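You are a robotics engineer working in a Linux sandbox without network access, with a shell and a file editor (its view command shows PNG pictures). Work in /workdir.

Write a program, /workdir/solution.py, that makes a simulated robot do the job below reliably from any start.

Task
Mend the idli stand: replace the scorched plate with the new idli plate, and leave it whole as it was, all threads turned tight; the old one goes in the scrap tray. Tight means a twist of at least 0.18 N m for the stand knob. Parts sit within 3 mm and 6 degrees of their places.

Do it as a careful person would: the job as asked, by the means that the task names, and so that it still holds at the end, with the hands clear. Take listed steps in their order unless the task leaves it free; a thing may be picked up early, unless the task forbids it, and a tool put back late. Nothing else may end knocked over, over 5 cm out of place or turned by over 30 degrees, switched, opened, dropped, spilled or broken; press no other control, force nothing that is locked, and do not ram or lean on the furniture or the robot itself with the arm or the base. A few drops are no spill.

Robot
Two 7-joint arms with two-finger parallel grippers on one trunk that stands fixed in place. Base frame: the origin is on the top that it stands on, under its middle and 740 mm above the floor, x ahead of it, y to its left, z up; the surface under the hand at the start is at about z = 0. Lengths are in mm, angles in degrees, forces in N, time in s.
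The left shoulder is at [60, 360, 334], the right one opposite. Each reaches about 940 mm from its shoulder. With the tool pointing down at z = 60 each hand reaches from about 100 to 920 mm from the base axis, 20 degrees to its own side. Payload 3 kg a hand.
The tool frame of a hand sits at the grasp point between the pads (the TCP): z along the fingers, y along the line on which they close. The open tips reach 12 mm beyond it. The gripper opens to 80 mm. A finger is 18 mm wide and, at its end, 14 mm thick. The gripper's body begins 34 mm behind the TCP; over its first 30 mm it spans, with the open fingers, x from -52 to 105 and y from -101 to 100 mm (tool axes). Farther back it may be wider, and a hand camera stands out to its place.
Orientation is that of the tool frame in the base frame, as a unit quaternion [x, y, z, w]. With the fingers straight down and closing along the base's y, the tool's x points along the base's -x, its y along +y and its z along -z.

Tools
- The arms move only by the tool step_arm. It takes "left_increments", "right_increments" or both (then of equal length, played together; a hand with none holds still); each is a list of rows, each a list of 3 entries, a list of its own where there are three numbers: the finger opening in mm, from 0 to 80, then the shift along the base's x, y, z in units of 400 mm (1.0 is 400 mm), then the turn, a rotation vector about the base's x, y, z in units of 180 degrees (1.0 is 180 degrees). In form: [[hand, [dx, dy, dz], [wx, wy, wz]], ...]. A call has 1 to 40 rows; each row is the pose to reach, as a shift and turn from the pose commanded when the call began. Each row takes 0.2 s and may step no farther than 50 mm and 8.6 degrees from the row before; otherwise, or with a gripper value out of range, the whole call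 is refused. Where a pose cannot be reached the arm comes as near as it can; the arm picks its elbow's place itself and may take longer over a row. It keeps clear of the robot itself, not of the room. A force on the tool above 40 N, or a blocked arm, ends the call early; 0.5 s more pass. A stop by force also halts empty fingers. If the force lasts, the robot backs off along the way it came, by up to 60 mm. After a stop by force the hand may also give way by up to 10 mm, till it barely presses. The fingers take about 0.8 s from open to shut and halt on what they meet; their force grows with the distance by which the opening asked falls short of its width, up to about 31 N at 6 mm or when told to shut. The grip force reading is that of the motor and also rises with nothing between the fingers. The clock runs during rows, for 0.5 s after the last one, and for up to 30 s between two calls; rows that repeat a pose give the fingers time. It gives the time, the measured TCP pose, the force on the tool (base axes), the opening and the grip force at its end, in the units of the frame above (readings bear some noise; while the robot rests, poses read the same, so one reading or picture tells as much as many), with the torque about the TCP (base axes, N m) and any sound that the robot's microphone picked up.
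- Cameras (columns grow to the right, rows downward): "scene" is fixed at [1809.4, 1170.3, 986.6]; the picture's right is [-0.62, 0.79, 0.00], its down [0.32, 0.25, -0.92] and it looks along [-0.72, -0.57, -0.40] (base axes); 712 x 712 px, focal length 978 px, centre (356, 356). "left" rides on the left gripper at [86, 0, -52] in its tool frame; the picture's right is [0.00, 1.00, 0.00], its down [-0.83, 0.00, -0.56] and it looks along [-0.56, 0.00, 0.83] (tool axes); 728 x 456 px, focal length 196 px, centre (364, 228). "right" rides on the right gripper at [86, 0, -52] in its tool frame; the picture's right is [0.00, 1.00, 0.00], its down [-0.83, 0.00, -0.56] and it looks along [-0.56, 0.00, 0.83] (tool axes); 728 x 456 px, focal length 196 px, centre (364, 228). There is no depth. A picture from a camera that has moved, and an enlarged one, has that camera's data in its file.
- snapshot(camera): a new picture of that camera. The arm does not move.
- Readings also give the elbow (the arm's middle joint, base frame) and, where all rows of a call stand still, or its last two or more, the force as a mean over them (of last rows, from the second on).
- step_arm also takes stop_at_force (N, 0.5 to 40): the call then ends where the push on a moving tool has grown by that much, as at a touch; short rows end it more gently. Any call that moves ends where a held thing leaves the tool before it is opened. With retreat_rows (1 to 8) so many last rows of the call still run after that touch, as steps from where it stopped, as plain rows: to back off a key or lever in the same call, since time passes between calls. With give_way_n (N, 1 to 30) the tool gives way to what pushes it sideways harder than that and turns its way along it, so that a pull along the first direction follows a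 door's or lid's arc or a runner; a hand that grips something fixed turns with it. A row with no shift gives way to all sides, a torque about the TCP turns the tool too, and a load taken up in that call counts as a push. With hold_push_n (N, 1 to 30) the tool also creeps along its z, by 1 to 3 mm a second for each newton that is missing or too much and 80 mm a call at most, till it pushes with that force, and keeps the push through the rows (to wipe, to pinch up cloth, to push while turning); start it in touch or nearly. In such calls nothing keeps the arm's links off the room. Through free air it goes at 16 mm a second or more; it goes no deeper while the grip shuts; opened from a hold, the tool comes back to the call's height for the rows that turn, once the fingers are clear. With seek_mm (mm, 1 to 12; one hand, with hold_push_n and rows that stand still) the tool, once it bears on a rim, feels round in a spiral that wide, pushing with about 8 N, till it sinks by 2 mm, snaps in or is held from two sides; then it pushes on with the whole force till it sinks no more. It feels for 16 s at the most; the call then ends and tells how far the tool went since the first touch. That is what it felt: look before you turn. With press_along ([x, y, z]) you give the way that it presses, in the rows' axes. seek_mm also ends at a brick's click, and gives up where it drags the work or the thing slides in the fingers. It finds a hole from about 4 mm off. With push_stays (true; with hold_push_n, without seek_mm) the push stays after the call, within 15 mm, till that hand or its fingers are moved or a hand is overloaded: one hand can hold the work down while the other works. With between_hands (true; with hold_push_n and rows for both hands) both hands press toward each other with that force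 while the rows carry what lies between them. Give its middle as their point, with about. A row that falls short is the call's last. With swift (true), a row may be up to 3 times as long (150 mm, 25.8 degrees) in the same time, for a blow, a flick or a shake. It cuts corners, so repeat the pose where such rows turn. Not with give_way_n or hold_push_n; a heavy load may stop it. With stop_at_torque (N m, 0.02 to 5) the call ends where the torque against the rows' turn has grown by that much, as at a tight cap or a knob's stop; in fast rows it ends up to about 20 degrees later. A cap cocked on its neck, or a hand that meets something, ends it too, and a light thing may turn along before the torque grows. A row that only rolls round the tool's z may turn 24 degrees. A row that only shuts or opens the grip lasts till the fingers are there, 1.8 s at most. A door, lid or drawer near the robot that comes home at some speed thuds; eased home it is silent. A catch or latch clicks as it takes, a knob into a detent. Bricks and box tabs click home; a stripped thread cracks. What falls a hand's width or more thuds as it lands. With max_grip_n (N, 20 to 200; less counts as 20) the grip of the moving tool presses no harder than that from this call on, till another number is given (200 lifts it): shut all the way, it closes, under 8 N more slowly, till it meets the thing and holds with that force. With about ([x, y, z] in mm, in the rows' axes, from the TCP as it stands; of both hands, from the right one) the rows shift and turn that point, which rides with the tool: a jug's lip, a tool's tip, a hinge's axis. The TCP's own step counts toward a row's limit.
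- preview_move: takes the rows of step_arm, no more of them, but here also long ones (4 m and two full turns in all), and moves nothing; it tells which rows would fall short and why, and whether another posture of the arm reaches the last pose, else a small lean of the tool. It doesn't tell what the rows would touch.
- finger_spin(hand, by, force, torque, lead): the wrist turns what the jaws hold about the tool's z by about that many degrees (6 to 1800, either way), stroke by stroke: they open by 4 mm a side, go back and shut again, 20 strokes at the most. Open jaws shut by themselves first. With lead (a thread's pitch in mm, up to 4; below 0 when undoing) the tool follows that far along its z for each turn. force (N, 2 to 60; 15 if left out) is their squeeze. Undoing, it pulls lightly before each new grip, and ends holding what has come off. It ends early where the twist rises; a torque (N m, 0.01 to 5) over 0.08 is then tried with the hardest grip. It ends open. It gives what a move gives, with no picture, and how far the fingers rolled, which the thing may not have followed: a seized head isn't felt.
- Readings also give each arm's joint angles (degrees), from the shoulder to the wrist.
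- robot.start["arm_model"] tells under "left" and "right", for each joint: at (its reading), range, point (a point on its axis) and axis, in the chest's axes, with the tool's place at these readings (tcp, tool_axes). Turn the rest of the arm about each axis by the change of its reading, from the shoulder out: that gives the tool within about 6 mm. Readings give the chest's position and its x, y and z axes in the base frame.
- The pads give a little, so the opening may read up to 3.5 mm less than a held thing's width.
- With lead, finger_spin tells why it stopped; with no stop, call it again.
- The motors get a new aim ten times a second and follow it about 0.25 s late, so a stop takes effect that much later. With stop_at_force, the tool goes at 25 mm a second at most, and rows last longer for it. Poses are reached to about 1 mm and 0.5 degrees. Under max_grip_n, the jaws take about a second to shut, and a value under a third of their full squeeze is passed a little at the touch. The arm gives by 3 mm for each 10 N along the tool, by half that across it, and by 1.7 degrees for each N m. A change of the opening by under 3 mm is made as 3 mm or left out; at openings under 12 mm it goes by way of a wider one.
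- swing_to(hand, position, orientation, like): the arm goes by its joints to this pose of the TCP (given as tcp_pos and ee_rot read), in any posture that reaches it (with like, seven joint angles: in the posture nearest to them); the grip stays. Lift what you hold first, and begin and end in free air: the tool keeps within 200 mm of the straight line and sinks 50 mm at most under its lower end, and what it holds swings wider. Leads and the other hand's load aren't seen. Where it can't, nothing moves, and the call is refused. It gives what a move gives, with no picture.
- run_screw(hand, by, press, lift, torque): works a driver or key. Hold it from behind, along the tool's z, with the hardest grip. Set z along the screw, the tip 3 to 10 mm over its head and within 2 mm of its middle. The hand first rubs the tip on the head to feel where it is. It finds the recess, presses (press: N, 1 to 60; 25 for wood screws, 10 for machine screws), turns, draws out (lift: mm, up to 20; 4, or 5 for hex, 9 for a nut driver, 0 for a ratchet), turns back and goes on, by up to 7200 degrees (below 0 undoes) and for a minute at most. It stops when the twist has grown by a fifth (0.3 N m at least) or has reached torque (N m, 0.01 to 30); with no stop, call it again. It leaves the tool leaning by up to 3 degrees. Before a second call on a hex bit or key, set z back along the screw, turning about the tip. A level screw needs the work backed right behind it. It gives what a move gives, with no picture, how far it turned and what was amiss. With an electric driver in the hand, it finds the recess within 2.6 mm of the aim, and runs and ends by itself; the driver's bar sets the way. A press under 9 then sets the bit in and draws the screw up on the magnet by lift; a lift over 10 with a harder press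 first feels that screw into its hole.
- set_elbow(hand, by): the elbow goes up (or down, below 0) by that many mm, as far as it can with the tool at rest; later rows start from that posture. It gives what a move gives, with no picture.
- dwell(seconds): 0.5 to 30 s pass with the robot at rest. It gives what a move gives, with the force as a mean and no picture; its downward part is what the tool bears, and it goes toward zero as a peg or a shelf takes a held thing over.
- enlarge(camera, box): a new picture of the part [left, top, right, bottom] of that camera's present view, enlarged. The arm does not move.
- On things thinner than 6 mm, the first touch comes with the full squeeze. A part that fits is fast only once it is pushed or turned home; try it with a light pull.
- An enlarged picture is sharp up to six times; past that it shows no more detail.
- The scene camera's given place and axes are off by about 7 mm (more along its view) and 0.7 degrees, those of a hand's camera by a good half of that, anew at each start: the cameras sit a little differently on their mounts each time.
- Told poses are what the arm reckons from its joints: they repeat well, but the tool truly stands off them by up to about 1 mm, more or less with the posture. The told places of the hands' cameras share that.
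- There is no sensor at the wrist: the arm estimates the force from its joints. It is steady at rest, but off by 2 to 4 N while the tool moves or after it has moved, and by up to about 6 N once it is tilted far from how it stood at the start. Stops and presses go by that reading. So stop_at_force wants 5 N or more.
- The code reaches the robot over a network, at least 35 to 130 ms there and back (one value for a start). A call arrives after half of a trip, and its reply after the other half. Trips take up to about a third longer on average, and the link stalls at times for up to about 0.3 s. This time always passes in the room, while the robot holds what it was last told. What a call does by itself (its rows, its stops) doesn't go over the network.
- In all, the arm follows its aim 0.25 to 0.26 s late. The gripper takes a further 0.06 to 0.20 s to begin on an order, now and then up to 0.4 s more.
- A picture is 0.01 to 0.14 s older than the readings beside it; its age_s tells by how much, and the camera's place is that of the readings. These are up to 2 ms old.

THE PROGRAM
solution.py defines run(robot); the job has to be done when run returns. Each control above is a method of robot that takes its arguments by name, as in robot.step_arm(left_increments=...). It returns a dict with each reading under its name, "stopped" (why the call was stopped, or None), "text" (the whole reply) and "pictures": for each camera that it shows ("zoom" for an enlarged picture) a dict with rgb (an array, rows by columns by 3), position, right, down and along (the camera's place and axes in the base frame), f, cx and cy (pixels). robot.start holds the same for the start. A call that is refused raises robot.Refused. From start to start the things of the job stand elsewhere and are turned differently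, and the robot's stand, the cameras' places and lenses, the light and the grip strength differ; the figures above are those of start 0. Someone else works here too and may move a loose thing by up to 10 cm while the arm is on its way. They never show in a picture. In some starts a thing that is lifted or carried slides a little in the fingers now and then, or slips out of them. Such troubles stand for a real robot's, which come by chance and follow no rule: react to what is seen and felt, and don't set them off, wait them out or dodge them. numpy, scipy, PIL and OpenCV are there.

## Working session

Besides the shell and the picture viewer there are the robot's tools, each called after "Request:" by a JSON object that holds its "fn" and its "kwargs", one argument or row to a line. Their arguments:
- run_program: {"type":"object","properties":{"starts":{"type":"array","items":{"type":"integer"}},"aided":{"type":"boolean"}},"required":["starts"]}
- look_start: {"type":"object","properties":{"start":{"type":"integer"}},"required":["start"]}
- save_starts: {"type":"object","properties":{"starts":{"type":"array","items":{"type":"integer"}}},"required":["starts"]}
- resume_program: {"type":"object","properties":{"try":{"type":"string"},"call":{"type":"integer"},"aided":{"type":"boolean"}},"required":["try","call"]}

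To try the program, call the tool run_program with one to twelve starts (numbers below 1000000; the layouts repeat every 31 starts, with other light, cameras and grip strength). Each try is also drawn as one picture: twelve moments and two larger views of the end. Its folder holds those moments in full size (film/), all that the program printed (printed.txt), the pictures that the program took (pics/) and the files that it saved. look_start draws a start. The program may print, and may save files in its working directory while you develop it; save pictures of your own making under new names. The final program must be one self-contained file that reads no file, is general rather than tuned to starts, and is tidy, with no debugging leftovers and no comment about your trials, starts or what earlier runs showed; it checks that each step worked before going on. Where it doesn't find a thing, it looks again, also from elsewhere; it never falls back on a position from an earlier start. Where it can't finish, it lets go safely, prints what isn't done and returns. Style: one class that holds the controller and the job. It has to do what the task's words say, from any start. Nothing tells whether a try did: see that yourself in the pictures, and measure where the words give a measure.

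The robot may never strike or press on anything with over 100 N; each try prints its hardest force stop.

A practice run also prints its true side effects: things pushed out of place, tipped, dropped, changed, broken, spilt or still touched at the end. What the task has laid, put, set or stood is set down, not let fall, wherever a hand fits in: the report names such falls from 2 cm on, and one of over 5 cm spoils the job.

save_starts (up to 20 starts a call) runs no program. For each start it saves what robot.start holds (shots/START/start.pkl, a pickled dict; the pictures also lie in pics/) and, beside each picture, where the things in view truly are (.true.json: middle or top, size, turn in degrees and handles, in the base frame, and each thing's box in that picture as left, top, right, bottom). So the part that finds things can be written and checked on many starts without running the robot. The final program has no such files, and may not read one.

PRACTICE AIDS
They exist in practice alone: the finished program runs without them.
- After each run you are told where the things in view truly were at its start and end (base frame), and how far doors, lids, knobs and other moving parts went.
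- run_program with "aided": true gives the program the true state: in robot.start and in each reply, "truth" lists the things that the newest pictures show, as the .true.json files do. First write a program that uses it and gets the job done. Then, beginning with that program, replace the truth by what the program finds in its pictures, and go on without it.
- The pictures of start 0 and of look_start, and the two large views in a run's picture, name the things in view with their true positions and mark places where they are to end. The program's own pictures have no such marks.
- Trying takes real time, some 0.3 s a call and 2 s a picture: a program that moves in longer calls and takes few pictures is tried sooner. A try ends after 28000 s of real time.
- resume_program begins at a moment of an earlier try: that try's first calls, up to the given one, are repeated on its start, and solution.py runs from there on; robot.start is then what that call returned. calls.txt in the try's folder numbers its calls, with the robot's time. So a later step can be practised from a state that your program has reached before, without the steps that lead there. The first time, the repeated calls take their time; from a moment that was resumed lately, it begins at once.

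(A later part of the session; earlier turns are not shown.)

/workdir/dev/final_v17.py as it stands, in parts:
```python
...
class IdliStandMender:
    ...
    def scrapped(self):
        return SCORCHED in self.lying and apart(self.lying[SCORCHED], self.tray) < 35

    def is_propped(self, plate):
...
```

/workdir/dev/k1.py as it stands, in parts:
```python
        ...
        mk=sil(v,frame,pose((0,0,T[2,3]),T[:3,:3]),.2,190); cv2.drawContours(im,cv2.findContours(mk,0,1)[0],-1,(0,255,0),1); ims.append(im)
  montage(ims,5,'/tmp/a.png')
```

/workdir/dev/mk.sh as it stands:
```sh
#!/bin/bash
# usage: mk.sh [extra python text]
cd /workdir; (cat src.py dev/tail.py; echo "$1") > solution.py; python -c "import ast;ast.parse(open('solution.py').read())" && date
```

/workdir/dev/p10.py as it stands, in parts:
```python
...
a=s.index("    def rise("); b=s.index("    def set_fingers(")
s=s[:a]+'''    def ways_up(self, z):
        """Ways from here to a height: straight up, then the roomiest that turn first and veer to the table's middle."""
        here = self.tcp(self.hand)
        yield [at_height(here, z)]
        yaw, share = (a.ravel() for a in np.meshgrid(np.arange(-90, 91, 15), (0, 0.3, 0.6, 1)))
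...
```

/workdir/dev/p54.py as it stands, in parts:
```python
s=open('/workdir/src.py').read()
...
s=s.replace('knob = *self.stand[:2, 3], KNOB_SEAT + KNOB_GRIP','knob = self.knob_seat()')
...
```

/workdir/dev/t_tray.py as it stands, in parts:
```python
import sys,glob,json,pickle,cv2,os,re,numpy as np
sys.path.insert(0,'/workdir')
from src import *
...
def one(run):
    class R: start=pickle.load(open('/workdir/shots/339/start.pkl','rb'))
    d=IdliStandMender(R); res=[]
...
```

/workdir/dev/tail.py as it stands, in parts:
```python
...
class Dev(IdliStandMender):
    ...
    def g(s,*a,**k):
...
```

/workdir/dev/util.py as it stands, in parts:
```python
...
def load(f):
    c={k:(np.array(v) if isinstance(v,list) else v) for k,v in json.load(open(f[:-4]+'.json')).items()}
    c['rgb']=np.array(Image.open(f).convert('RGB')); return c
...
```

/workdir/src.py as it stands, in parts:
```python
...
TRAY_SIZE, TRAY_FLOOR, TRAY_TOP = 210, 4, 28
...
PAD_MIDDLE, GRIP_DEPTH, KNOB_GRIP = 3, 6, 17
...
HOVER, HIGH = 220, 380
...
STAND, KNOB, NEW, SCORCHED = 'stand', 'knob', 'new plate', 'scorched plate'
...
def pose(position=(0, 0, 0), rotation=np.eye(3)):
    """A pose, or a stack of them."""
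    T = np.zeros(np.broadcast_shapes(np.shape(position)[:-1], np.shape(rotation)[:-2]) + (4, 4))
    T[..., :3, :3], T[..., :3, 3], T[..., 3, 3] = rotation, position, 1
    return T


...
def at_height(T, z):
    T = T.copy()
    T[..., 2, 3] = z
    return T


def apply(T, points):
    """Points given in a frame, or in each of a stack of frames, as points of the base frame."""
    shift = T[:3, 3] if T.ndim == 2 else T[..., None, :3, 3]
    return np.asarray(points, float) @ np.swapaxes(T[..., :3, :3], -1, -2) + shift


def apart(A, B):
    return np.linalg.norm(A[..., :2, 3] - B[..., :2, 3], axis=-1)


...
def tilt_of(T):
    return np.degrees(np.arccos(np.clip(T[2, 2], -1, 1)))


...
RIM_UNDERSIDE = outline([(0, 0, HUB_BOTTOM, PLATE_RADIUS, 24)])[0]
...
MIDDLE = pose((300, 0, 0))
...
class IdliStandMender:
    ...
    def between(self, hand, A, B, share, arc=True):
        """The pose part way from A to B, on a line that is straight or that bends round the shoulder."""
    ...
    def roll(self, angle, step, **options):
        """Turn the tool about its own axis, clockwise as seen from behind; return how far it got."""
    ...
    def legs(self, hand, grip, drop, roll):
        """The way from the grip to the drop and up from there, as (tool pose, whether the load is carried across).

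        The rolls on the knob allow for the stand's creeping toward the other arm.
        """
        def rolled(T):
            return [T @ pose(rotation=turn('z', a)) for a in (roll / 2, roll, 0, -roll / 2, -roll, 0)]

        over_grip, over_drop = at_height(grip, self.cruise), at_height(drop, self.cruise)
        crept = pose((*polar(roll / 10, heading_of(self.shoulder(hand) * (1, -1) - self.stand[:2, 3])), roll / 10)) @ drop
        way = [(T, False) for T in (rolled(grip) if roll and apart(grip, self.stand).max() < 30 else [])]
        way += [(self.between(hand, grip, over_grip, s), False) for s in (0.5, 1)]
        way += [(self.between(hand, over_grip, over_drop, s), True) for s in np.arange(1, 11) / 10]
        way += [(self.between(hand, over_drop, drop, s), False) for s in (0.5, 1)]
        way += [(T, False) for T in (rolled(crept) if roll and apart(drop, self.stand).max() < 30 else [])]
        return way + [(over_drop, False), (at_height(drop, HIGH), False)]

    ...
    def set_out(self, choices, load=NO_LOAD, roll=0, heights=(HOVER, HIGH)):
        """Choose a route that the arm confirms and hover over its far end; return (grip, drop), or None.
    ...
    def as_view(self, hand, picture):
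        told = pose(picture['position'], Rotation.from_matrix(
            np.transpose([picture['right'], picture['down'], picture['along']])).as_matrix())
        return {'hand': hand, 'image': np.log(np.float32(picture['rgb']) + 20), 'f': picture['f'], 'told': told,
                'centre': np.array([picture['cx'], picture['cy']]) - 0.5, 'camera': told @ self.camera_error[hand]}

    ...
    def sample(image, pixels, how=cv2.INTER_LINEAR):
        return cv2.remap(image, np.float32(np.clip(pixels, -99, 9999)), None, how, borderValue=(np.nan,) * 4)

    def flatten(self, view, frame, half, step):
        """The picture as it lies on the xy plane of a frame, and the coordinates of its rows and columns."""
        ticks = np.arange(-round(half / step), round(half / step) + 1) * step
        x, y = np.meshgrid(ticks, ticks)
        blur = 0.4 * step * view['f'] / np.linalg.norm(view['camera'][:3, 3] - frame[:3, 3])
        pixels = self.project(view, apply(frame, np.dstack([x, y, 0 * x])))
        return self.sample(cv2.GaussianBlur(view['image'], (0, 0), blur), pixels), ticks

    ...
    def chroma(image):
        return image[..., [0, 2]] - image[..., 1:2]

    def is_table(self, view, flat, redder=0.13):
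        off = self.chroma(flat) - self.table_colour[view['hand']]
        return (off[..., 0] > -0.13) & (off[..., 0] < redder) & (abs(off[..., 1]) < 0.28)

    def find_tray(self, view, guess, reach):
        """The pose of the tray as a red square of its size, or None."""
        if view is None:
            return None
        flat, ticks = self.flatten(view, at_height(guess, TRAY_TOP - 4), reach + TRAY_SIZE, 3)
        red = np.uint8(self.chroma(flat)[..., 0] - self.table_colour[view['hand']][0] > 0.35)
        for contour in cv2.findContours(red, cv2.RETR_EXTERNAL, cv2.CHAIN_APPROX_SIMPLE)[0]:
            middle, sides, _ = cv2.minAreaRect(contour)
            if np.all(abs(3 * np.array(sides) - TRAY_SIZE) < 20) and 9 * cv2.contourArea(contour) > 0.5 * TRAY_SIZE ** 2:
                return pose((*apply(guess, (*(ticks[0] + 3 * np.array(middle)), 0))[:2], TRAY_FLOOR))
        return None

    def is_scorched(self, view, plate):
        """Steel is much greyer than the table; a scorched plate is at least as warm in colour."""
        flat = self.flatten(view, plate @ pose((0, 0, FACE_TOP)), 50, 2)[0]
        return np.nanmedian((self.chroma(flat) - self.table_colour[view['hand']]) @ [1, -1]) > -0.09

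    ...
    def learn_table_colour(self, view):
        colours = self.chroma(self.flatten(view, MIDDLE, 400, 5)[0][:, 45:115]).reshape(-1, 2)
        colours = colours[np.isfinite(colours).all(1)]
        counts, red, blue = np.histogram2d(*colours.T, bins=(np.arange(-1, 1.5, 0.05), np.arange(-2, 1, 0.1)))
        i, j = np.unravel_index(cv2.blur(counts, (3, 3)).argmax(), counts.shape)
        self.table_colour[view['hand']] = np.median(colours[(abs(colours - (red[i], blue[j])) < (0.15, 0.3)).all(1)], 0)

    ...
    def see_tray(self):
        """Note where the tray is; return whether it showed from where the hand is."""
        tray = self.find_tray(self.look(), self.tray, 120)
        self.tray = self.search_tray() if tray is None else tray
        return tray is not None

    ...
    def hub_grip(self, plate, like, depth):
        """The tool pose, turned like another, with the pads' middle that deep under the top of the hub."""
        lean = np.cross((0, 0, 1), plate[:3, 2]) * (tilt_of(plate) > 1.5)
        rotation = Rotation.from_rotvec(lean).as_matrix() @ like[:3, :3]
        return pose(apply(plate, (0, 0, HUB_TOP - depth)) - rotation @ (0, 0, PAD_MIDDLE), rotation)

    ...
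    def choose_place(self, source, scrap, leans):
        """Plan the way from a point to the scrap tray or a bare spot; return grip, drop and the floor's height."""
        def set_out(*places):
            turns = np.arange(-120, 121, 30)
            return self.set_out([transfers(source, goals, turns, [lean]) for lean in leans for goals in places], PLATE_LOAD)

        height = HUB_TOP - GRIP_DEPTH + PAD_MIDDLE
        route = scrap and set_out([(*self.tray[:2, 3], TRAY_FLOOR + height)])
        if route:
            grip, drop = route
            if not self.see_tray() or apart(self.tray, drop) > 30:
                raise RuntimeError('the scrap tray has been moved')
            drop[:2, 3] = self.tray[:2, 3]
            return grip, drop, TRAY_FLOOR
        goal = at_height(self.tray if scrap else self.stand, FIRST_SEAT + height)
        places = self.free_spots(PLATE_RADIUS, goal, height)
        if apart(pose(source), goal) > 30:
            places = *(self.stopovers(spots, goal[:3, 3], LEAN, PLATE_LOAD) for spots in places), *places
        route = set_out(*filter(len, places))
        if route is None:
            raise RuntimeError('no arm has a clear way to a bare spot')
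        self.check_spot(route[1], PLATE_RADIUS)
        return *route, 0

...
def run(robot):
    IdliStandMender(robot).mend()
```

```bash
cd /workdir && cat > dev/t_tray2.py <<'E'
import sys,glob,json,pickle,cv2,os,numpy as np
sys.path.insert(0,'/workdir')
from src import *
class R: start=pickle.load(open('/workdir/shots/339/start.pkl','rb'))
tiles=[]
for f in sys.argv[1:]:
    f='runs/'+f; d=IdliStandMender(R); hand=f.split('_')[-1][:-4]
    def view(g):
        j=json.load(open(g[:-3]+'json')); j['rgb']=cv2.imread(g)[...,::-1]; return d.as_view(hand,j)
    first=[g for g in sorted(glob.glob(os.path.dirname(f)+'/*_%s.png'%hand)) if not os.path.basename(g).startswith('000')][0]
    d.learn_table_colour(view(first)); v=view(f)
    flat,ticks=d.flatten(v,at_height(MIDDLE,TRAY_TOP-4),500+TRAY_SIZE,3)
    red=np.uint8(d.chroma(flat)[...,0]-d.table_colour[hand][0]>0.35)
    im=np.uint8(np.clip(np.nan_to_num(np.exp(flat)-20),0,255))[...,::-1].copy()
    for c in cv2.findContours(red,cv2.RETR_EXTERNAL,cv2.CHAIN_APPROX_SIMPLE)[0]:
        rect=cv2.minAreaRect(c); cv2.drawContours(im,[c],0,(255,255,0),1)
        if np.all(abs(3*np.array(rect[1])-TRAY_SIZE)<20): cv2.drawContours(im,[np.int32(cv2.boxPoints(rect))],0,(0,255,0),2)
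    cv2.putText(im,f[5:],(5,18),0,0.5,(0,255,0),1); tiles.append(im)
while len(tiles)%3: tiles.append(tiles[0]*0)
cv2.imwrite('/tmp/a.png',np.vstack([np.hstack(tiles[i:i+3]) for i in range(0,len(tiles),3)]))
E
python3 dev/t_tray2.py 076_start12/pics/445_left.png 076_start12/pics/475_left.png 076_start18/pics/098_right.png 076_start27/pics/459_left.png 076_start10/pics/796_left.png 069_start334/pics/021_left.png
```

```text
(no output)
```

View /tmp/a.png

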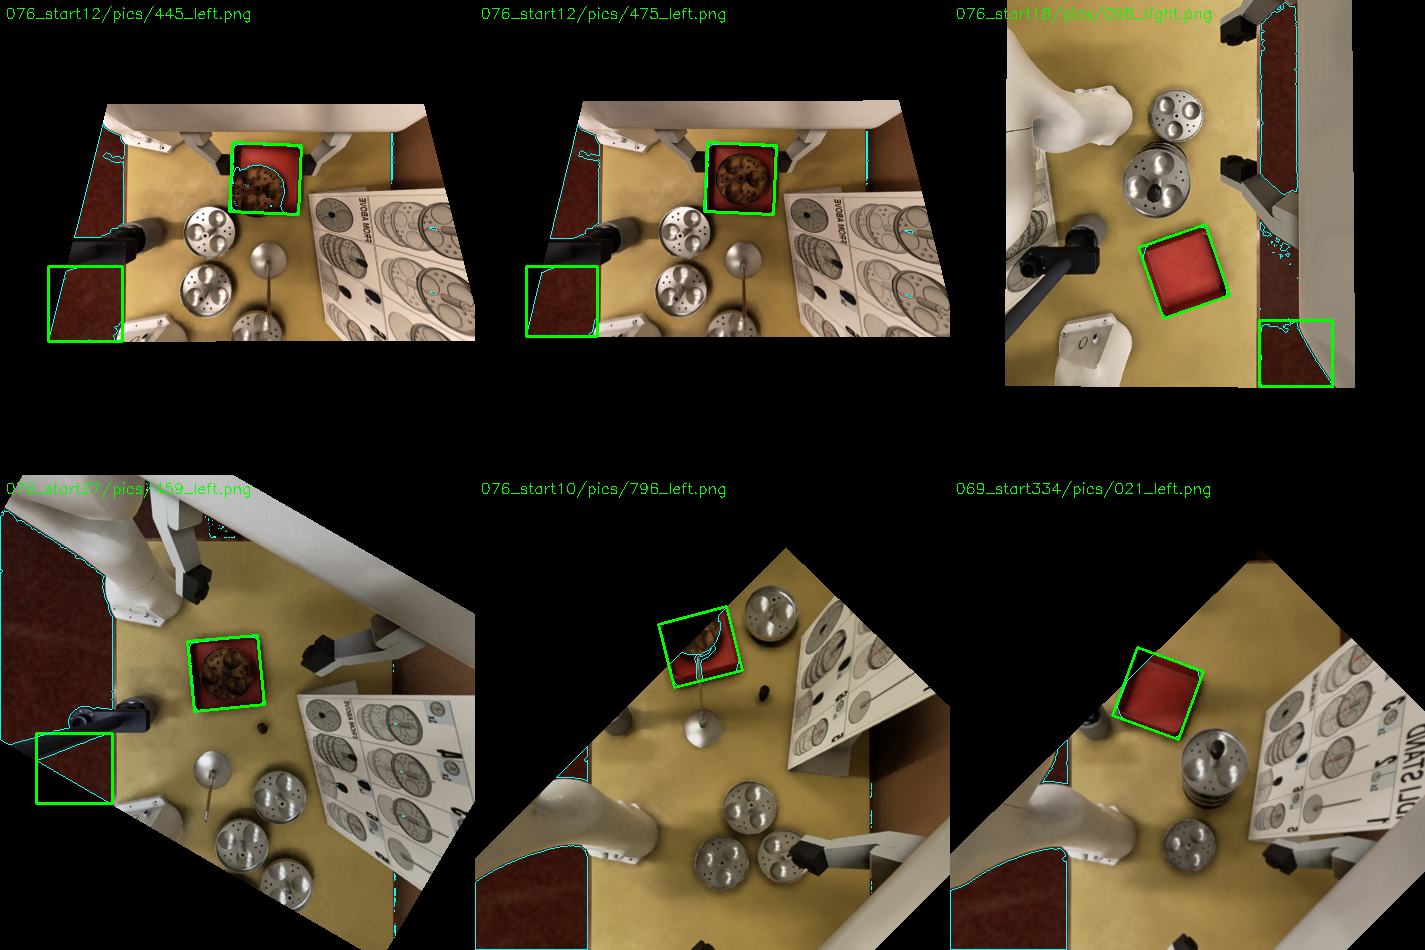

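```bash
cd /workdir && cat > dev/t_tray3.py <<'E'
import sys,glob,json,pickle,cv2,os,re,numpy as np
sys.path.insert(0,'/workdir')
from src import *
from multiprocessing import Pool
def cands(d,view,guess,reach):
    flat,ticks=d.flatten(view,at_height(guess,TRAY_TOP-4),reach+TRAY_SIZE,3)
    red=np.uint8(d.chroma(flat)[...,0]-d.table_colour[view['hand']][0]>0.35)
    red=cv2.morphologyEx(red,cv2.MORPH_OPEN,np.ones((3,3)))
    out=[]
    for c in cv2.findContours(red,cv2.RETR_EXTERNAL,cv2.CHAIN_APPROX_SIMPLE)[0]:
        mid,sides,ang=cv2.minAreaRect(c)
        if np.all(abs(3*np.array(sides)-TRAY_SIZE)<20):
            corners=np.int32(cv2.boxPoints((mid,(sides[0]+12,sides[1]+12),ang)))
            border=cv2.polylines(np.zeros_like(red),[corners],True,1)>0
            out.append((apply(guess,(*(ticks[0]+3*np.array(mid)),0))[:2],d.is_table(view,flat[border],0.25).mean(),np.isfinite(flat[border][:,0]).mean()))
    return out
def one(run):
    class R: start=pickle.load(open('/workdir/shots/339/start.pkl','rb'))
    d=IdliStandMender(R); res=[]
    L=pickle.load(open('/workdir/dev/layouts.pkl','rb'))[int(run.split('start')[1])%31]['tray']
    for f in sorted(glob.glob(run+'/pics/*t.png'),key=lambda f:int(os.path.basename(f).split('_')[0])):
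        n=int(os.path.basename(f).split('_')[0]); hand=f.split('_')[-1][:-4]
        if n==0 or not os.path.exists(f[:-3]+'json'): continue
        j=json.load(open(f[:-3]+'json')); j['rgb']=cv2.imread(f)[...,::-1]
        v=d.as_view(hand,j)
        if hand not in d.table_colour: d.learn_table_colour(v)
        res.append((f[5:],np.linalg.norm(v['camera'][:2,3]-L),[(float(np.linalg.norm(r-L)),float(s),float(fin)) for r,s,fin in cands(d,v,MIDDLE,500)]))
    return res
if __name__=='__main__':
    runs=sum([sorted(glob.glob('runs/%s_start*'%p)) for p in sys.argv[1:]],[])
    with Pool(8) as p: res=sum(p.map(one,runs),[])
    good=[(s,e,fin,f) for f,_,c in res for e,s,fin in c if e<60]; bad=[(round(s,2),round(e),f) for f,_,c in res for e,s,fin in c if e>=60]
    print(len(runs),'runs',len(res),'pics',len(good),'true',len(bad),'false')
    print('true share pct',np.percentile([g[0] for g in good],[0,0.5,2,10,50]).round(2),[(round(g[0],2),round(g[1]),round(g[2],2),g[3]) for g in sorted(good)[:8]])
    print('false',sorted(bad)[::-1][:10])
    print('worst err',[(round(g[1]),round(g[0],2),round(g[2],2),g[3]) for g in sorted(good,key=lambda g:-g[1])[:14]])
    near=[r for r in res if r[1]<120]; print('near misses',[r[0] for r in near if not any(e<60 for e,_,_ in r[2])][:20],len(near))
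E
ls runs | cut -c1-3 | uniq -c | awk '$1>=8{printf "%s ",$2}'; echo; python3 dev/t_tray3.py 076 075 069 061 054 046 045 2>&1 | grep -v Warn
```

```text
010 023 024 033 037 044 045 046 047 049 051 058 061 069 075 076 
75 runs 1635 pics 1285 true 26 false
true share pct [0.36 0.5  0.6  0.82 0.95] [(0.36, 28, 0.41, '046_start108/pics/334_left.png'), (0.45, 4, 0.96, '045_start110/pics/721_right.png'), (0.45, 4, 0.96, '045_start110/pics/663_right.png'), (0.45, 4, 0.96, '045_start110/pics/743_right.png'), (0.45, 4, 0.97, '045_start110/pics/681_right.png'), (0.46, 4, 0.97, '045_start110/pics/703_right.png'), (0.5, 10, 0.59, '046_start139/pics/024_left.png'), (0.5, 18, 0.59, '075_start356/pics/023_left.png')]
false [(0.7, 550, '045_start104/pics/373_right.png'), (0.69, 552, '075_start352/pics/373_right.png'), (0.41, 68, '046_start110/pics/340_left.png'), (0.39, 539, '075_start352/pics/834_right.png'), (0.37, 493, '076_start0/pics/516_left.png'), (0.36, 493, '076_start0/pics/515_left.png'), (0.35, 451, '045_start95/pics/799_left.png'), (0.28, 521, '069_start344/pics/845_right.png'), (0.25, 411, '045_start111/pics/098_right.png'), (0.25, 403, '076_start18/pics/098_right.png')]
worst err [(36, 0.56, 0.6, '054_start220/pics/453_left.png'), (35, 0.64, 0.87, '046_start144/pics/303_left.png'), (28, 0.36, 0.41, '046_start108/pics/334_left.png'), (28, 0.75, 0.75, '069_start334/pics/021_left.png'), (26, 0.72, 1.0, '045_start103/pics/871_left.png'), (26, 1.0, 1.0, '075_start354/pics/936_right.png'), (24, 0.81, 0.81, '045_start101/pics/023_left.png'), (22, 0.62, 0.84, '046_start144/pics/023_left.png'), (21, 0.75, 1.0, '046_start141/pics/833_right.png'), (21, 0.84, 1.0, '076_start12/pics/090_left.png'), (20, 0.51, 0.66, '069_start342/pics/021_left.png'), (19, 0.53, 0.68, '046_start125/pics/021_left.png'),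 (19, 1.0, 1.0, '045_start101/pics/093_left.png'), (18, 0.99, 1.0, '045_start104/pics/405_left.png')]
near misses ['045_start95/pics/264_left.png'] 655
```

```bash
cd /workdir && python3 dev/t_tray2.py 045_start104/pics/373_right.png 075_start352/pics/373_right.png 045_start110/pics/721_right.png 045_start103/pics/871_left.png 045_start95/pics/264_left.png 046_start141/pics/833_right.png
```

```text
(no output)
```

View /tmp/a.png

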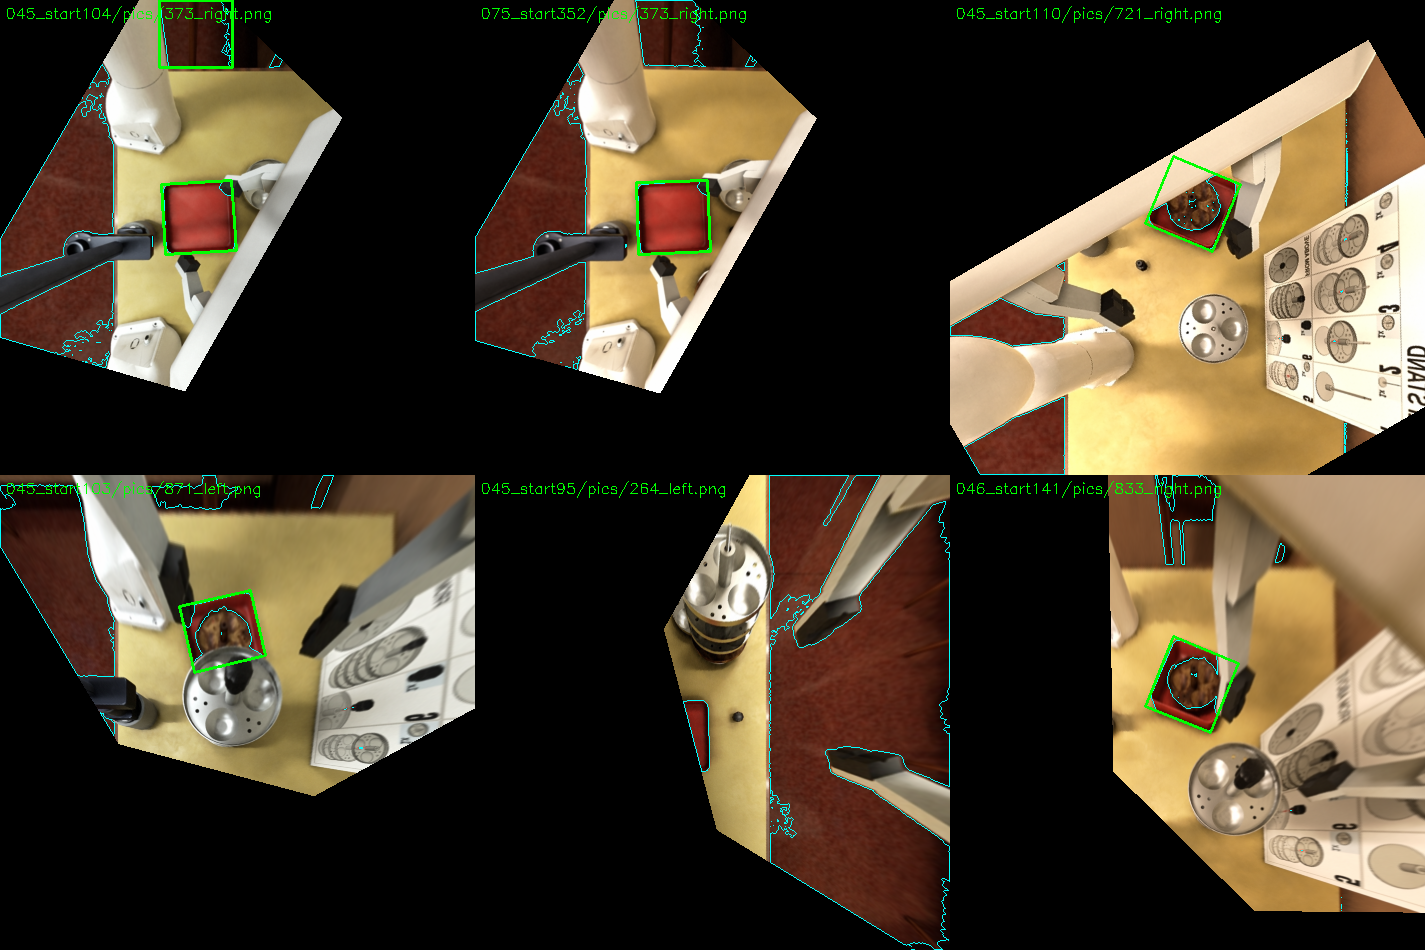

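```bash
cd /workdir && cp dev/final_v17.py src.py && cat > dev/p60.py <<'E'
s=open('src.py').read()
def rep(a,b):
    global s
    assert s.count(a)==1,(s.count(a),a); s=s.replace(a,b)
a=s.index('    def find_tray('); b=s.index('    def is_scorched(')
s=s[:a]+'''    def find_tray(self, view, guess, reach):
        """The pose of the tray as a red patch that spans a square of its size, with the table round it; or None."""
        flat, ticks = self.flatten(view, at_height(guess, TRAY_TOP - 4), reach + TRAY_SIZE, 3)
        red = np.uint8(self.chroma(flat)[..., 0] - self.table_colour[view['hand']][0] > 0.35)
        red = cv2.morphologyEx(red, cv2.MORPH_OPEN, np.ones((3, 3)))
        best, best_share = None, 0.55
        for contour in cv2.findContours(red, cv2.RETR_EXTERNAL, cv2.CHAIN_APPROX_SIMPLE)[0]:
            middle, sides, angle = cv2.minAreaRect(contour)
            corners = cv2.boxPoints((middle, np.add(sides, 12).tolist(), angle))
            share = self.is_table(view, self.sample(flat, np.linspace(corners, np.roll(corners, 1, 0))), 0.25).mean()
            if share > best_share and np.all(abs(3 * np.array(sides) - TRAY_SIZE) < 20):
                best, best_share = pose((*guess[:2, 3] + ticks[0] + 3 * np.array(middle), TRAY_FLOOR)), share
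        return best

'''+s[b:]
rep('''        if route:
            grip, drop = route
            if not self.see_tray() or apart(self.tray, drop) > 30:
                raise RuntimeError('the scrap tray has been moved')
            drop[:2, 3]''','''        if route and (not self.see_tray() or apart(self.tray, route[1]) > 30):
            route = set_out([(*self.tray[:2, 3], TRAY_FLOOR + height)])
        if route:
            grip, drop = route
            drop[:2, 3]''')
rep('''        return SCORCHED in self.lying and apart(self.lying[SCORCHED], self.tray) < 35
''','''        """Whether the scorched plate lies in the tray, and does not rest on its wall."""
        plate = self.lying.get(SCORCHED)
        if plate is None or apart(plate, self.tray) > 35:
            return False
        return tilt_of(plate) > 90 or apply(plate, RIM_UNDERSIDE)[:, 2].max() < TRAY_TOP - 4
''')
rep('''        rotation = Rotation.from_rotvec(lean).as_matrix() @ like[:3, :3]
''','''        rotation = Rotation.from_rotvec(lean).as_matrix() @ like[..., :3, :3]
''')
rep('''        way += [(self.between(hand, grip, over_grip, s), False) for s in (0.5, 1)]
''','''        for name, plate in self.lying.items():
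            if name != KNOB and 8 < tilt_of(plate) < 90 and apart(grip, plate).max() < 20:
                tipped = self.hub_grip(plate, grip, GRIP_DEPTH)
                way += [(tipped, False), (at_height(tipped, HOVER - 40), False)]
        way += [(self.between(hand, grip, over_grip, s), False) for s in (0.5, 1)]
''')
rep('''        The rolls on the knob allow for the stand's creeping toward the other arm.
''','''        The rolls on the knob allow for the stand's creeping toward the other arm; a tilted plate tips the hand.
''')
open('src.py','w').write(s)
E
python3 dev/p60.py && cat > dev/t_tray4.py <<'E'
import sys,glob,json,pickle,cv2,os,re,time,numpy as np
sys.path.insert(0,'/workdir')
from src import *
from multiprocessing import Pool
def one(run):
    class R: start=pickle.load(open('/workdir/shots/339/start.pkl','rb'))
    d=IdliStandMender(R); res=[]
    L=pickle.load(open('/workdir/dev/layouts.pkl','rb'))[int(run.split('start')[1])%31]['tray']
    for f in sorted(glob.glob(run+'/pics/*t.png'),key=lambda f:int(os.path.basename(f).split('_')[0])):
        n=int(os.path.basename(f).split('_')[0]); hand=f.split('_')[-1][:-4]
        if n==0 or not os.path.exists(f[:-3]+'json'): continue
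        j=json.load(open(f[:-3]+'json')); j['rgb']=cv2.imread(f)[...,::-1]
        v=d.as_view(hand,j)
        if hand not in d.table_colour: d.learn_table_colour(v)
        r=[d.find_tray(v,MIDDLE,500),d.find_tray(v,pose((*L,4)),120)]
        res.append((f[5:],np.linalg.norm(v['camera'][:2,3]-L),[None if T is None else float(np.linalg.norm(T[:2,3]-L)) for T in r],len(res)))
    return res
if __name__=='__main__':
    runs=sum([sorted(glob.glob('runs/%s_start*'%p)) for p in sys.argv[1:]],[])
    with Pool(8) as p: per=p.map(one,runs)
    res=sum(per,[])
    for k in (0,1):
        e=np.array([r[2][k] for r in res if r[2][k] is not None])
        print(len(runs),len(res),'found',len(e),np.percentile(e,[50,90,99]).round(1),[(r[0],round(r[2][k])) for r in res if r[2][k] and r[2][k]>25])
        print(' near misses',[r[0] for r in res if r[1]<120 and r[2][k] is None])
    print('runs whose first 4 views miss the tray',[p[0][0] for p in per if p and all(r[2][0] is None for r in p[:4])])
E
python3 dev/t_tray4.py 076 075 069 061 058 051 049 047 046 045 2>&1 | grep -v Warn; awk 'length>128' src.py
```

```text
120 1858 found 1484 [ 4.5  9.2 17. ] [('075_start354/pics/936_right.png', 26), ('069_start334/pics/021_left.png', 28), ('046_start144/pics/303_left.png', 35), ('045_start103/pics/871_left.png', 26)]
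 near misses ['045_start95/pics/264_left.png']
120 1858 found 1488 [ 4.6  9.3 17.1] [('075_start354/pics/936_right.png', 26), ('069_start334/pics/021_left.png', 28), ('046_start144/pics/303_left.png', 35), ('045_start103/pics/871_left.png', 27)]
 near misses ['076_start12/pics/853_left.png', '045_start95/pics/264_left.png']
runs whose first 4 views miss the tray []
```

```bash
cd /workdir && cat > dev/p61.py <<'E'
s=open('src.py').read()
def rep(a,b):
    global s
    assert s.count(a)==1,(s.count(a),a); s=s.replace(a,b)
rep('''apart(grip, plate).max() < 20:
                tipped = self.hub_grip(plate, grip, GRIP_DEPTH)
                way += [(tipped, False), (at_height(tipped, HOVER - 40), False)]
''','''apart(grip, plate).max() < 40:
                tipped = self.hub_grip(plate, grip, GRIP_DEPTH)
                way.append((tipped, False))
                way += [(self.between(hand, pose((0, 0, 60)) @ tipped, over_grip, s), False) for s in (0, 0.3, 0.7)]
''')
open('src.py','w').write(s)
E
python3 dev/p61.py && diff dev/final_v17.py src.py; dev/mk.sh "$(cat dev/hook_tray.py)"
```

```text
445c445
<         The rolls on the knob allow for the stand's creeping toward the other arm.
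---
>         The rolls on the knob allow for the stand's creeping toward the other arm; a tilted plate tips the hand.
452a453,457
>         for name, plate in self.lying.items():
>             if name != KNOB and 8 < tilt_of(plate) < 90 and apart(grip, plate).max() < 40:
>                 tipped = self.hub_grip(plate, grip, GRIP_DEPTH)
>                 way.append((tipped, False))
>                 way += [(self.between(hand, pose((0, 0, 60)) @ tipped, over_grip, s), False) for s in (0, 0.3, 0.7)]
731,733c736
<         """The pose of the tray as a red square of its size, or None."""
<         if view is None:
<             return None
---
>         """The pose of the tray as a red patch that spans a square of its size, with the table round it; or None."""
735a739,740
>         red = cv2.morphologyEx(red, cv2.MORPH_OPEN, np.ones((3, 3)))
>         best, best_share = None, 0.55
737,740c742,747
<             middle, sides, _ = cv2.minAreaRect(contour)
<             if np.all(abs(3 * np.array(sides) - TRAY_SIZE) < 20) and 9 * cv2.contourArea(contour) > 0.5 * TRAY_SIZE ** 2:
<                 return pose((*apply(guess, (*(ticks[0] + 3 * np.array(middle)), 0))[:2], TRAY_FLOOR))
<         return None
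---
>             middle, sides, angle = cv2.minAreaRect(contour)
>             corners = cv2.boxPoints((middle, np.add(sides, 12).tolist(), angle))
>             share = self.is_table(view, self.sample(flat, np.linspace(corners, np.roll(corners, 1, 0))), 0.25).mean()
>             if share > best_share and np.all(abs(3 * np.array(sides) - TRAY_SIZE) < 20):
>                 best, best_share = pose((*guess[:2, 3] + ticks[0] + 3 * np.array(middle), TRAY_FLOOR)), share
>         return best
1012c1019
<         rotation = Rotation.from_rotvec(lean).as_matrix() @ like[:3, :3]
---
>         rotation = Rotation.from_rotvec(lean).as_matrix() @ like[..., :3, :3]
1154a1162,1163
>         if route and (not self.see_tray() or apart(self.tray, route[1]) > 30):
>             route = set_out([(*self.tray[:2, 3], TRAY_FLOOR + height)])
1157,1158d1165
<             if not self.see_tray() or apart(self.tray, drop) > 30:
<                 raise RuntimeError('the scrap tray has been moved')
1564c1571,1575
<         return SCORCHED in self.lying and apart(self.lying[SCORCHED], self.tray) < 35
---
>         """Whether the scorched plate lies in the tray, and does not rest on its wall."""
>         plate = self.lying.get(SCORCHED)
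>         if plate is None or apart(plate, self.tray) > 35:
>             return False
>         return tilt_of(plate) > 90 or apply(plate, RIM_UNDERSIDE)[:, 2].max() < TRAY_TOP - 4
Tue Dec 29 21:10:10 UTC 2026
```

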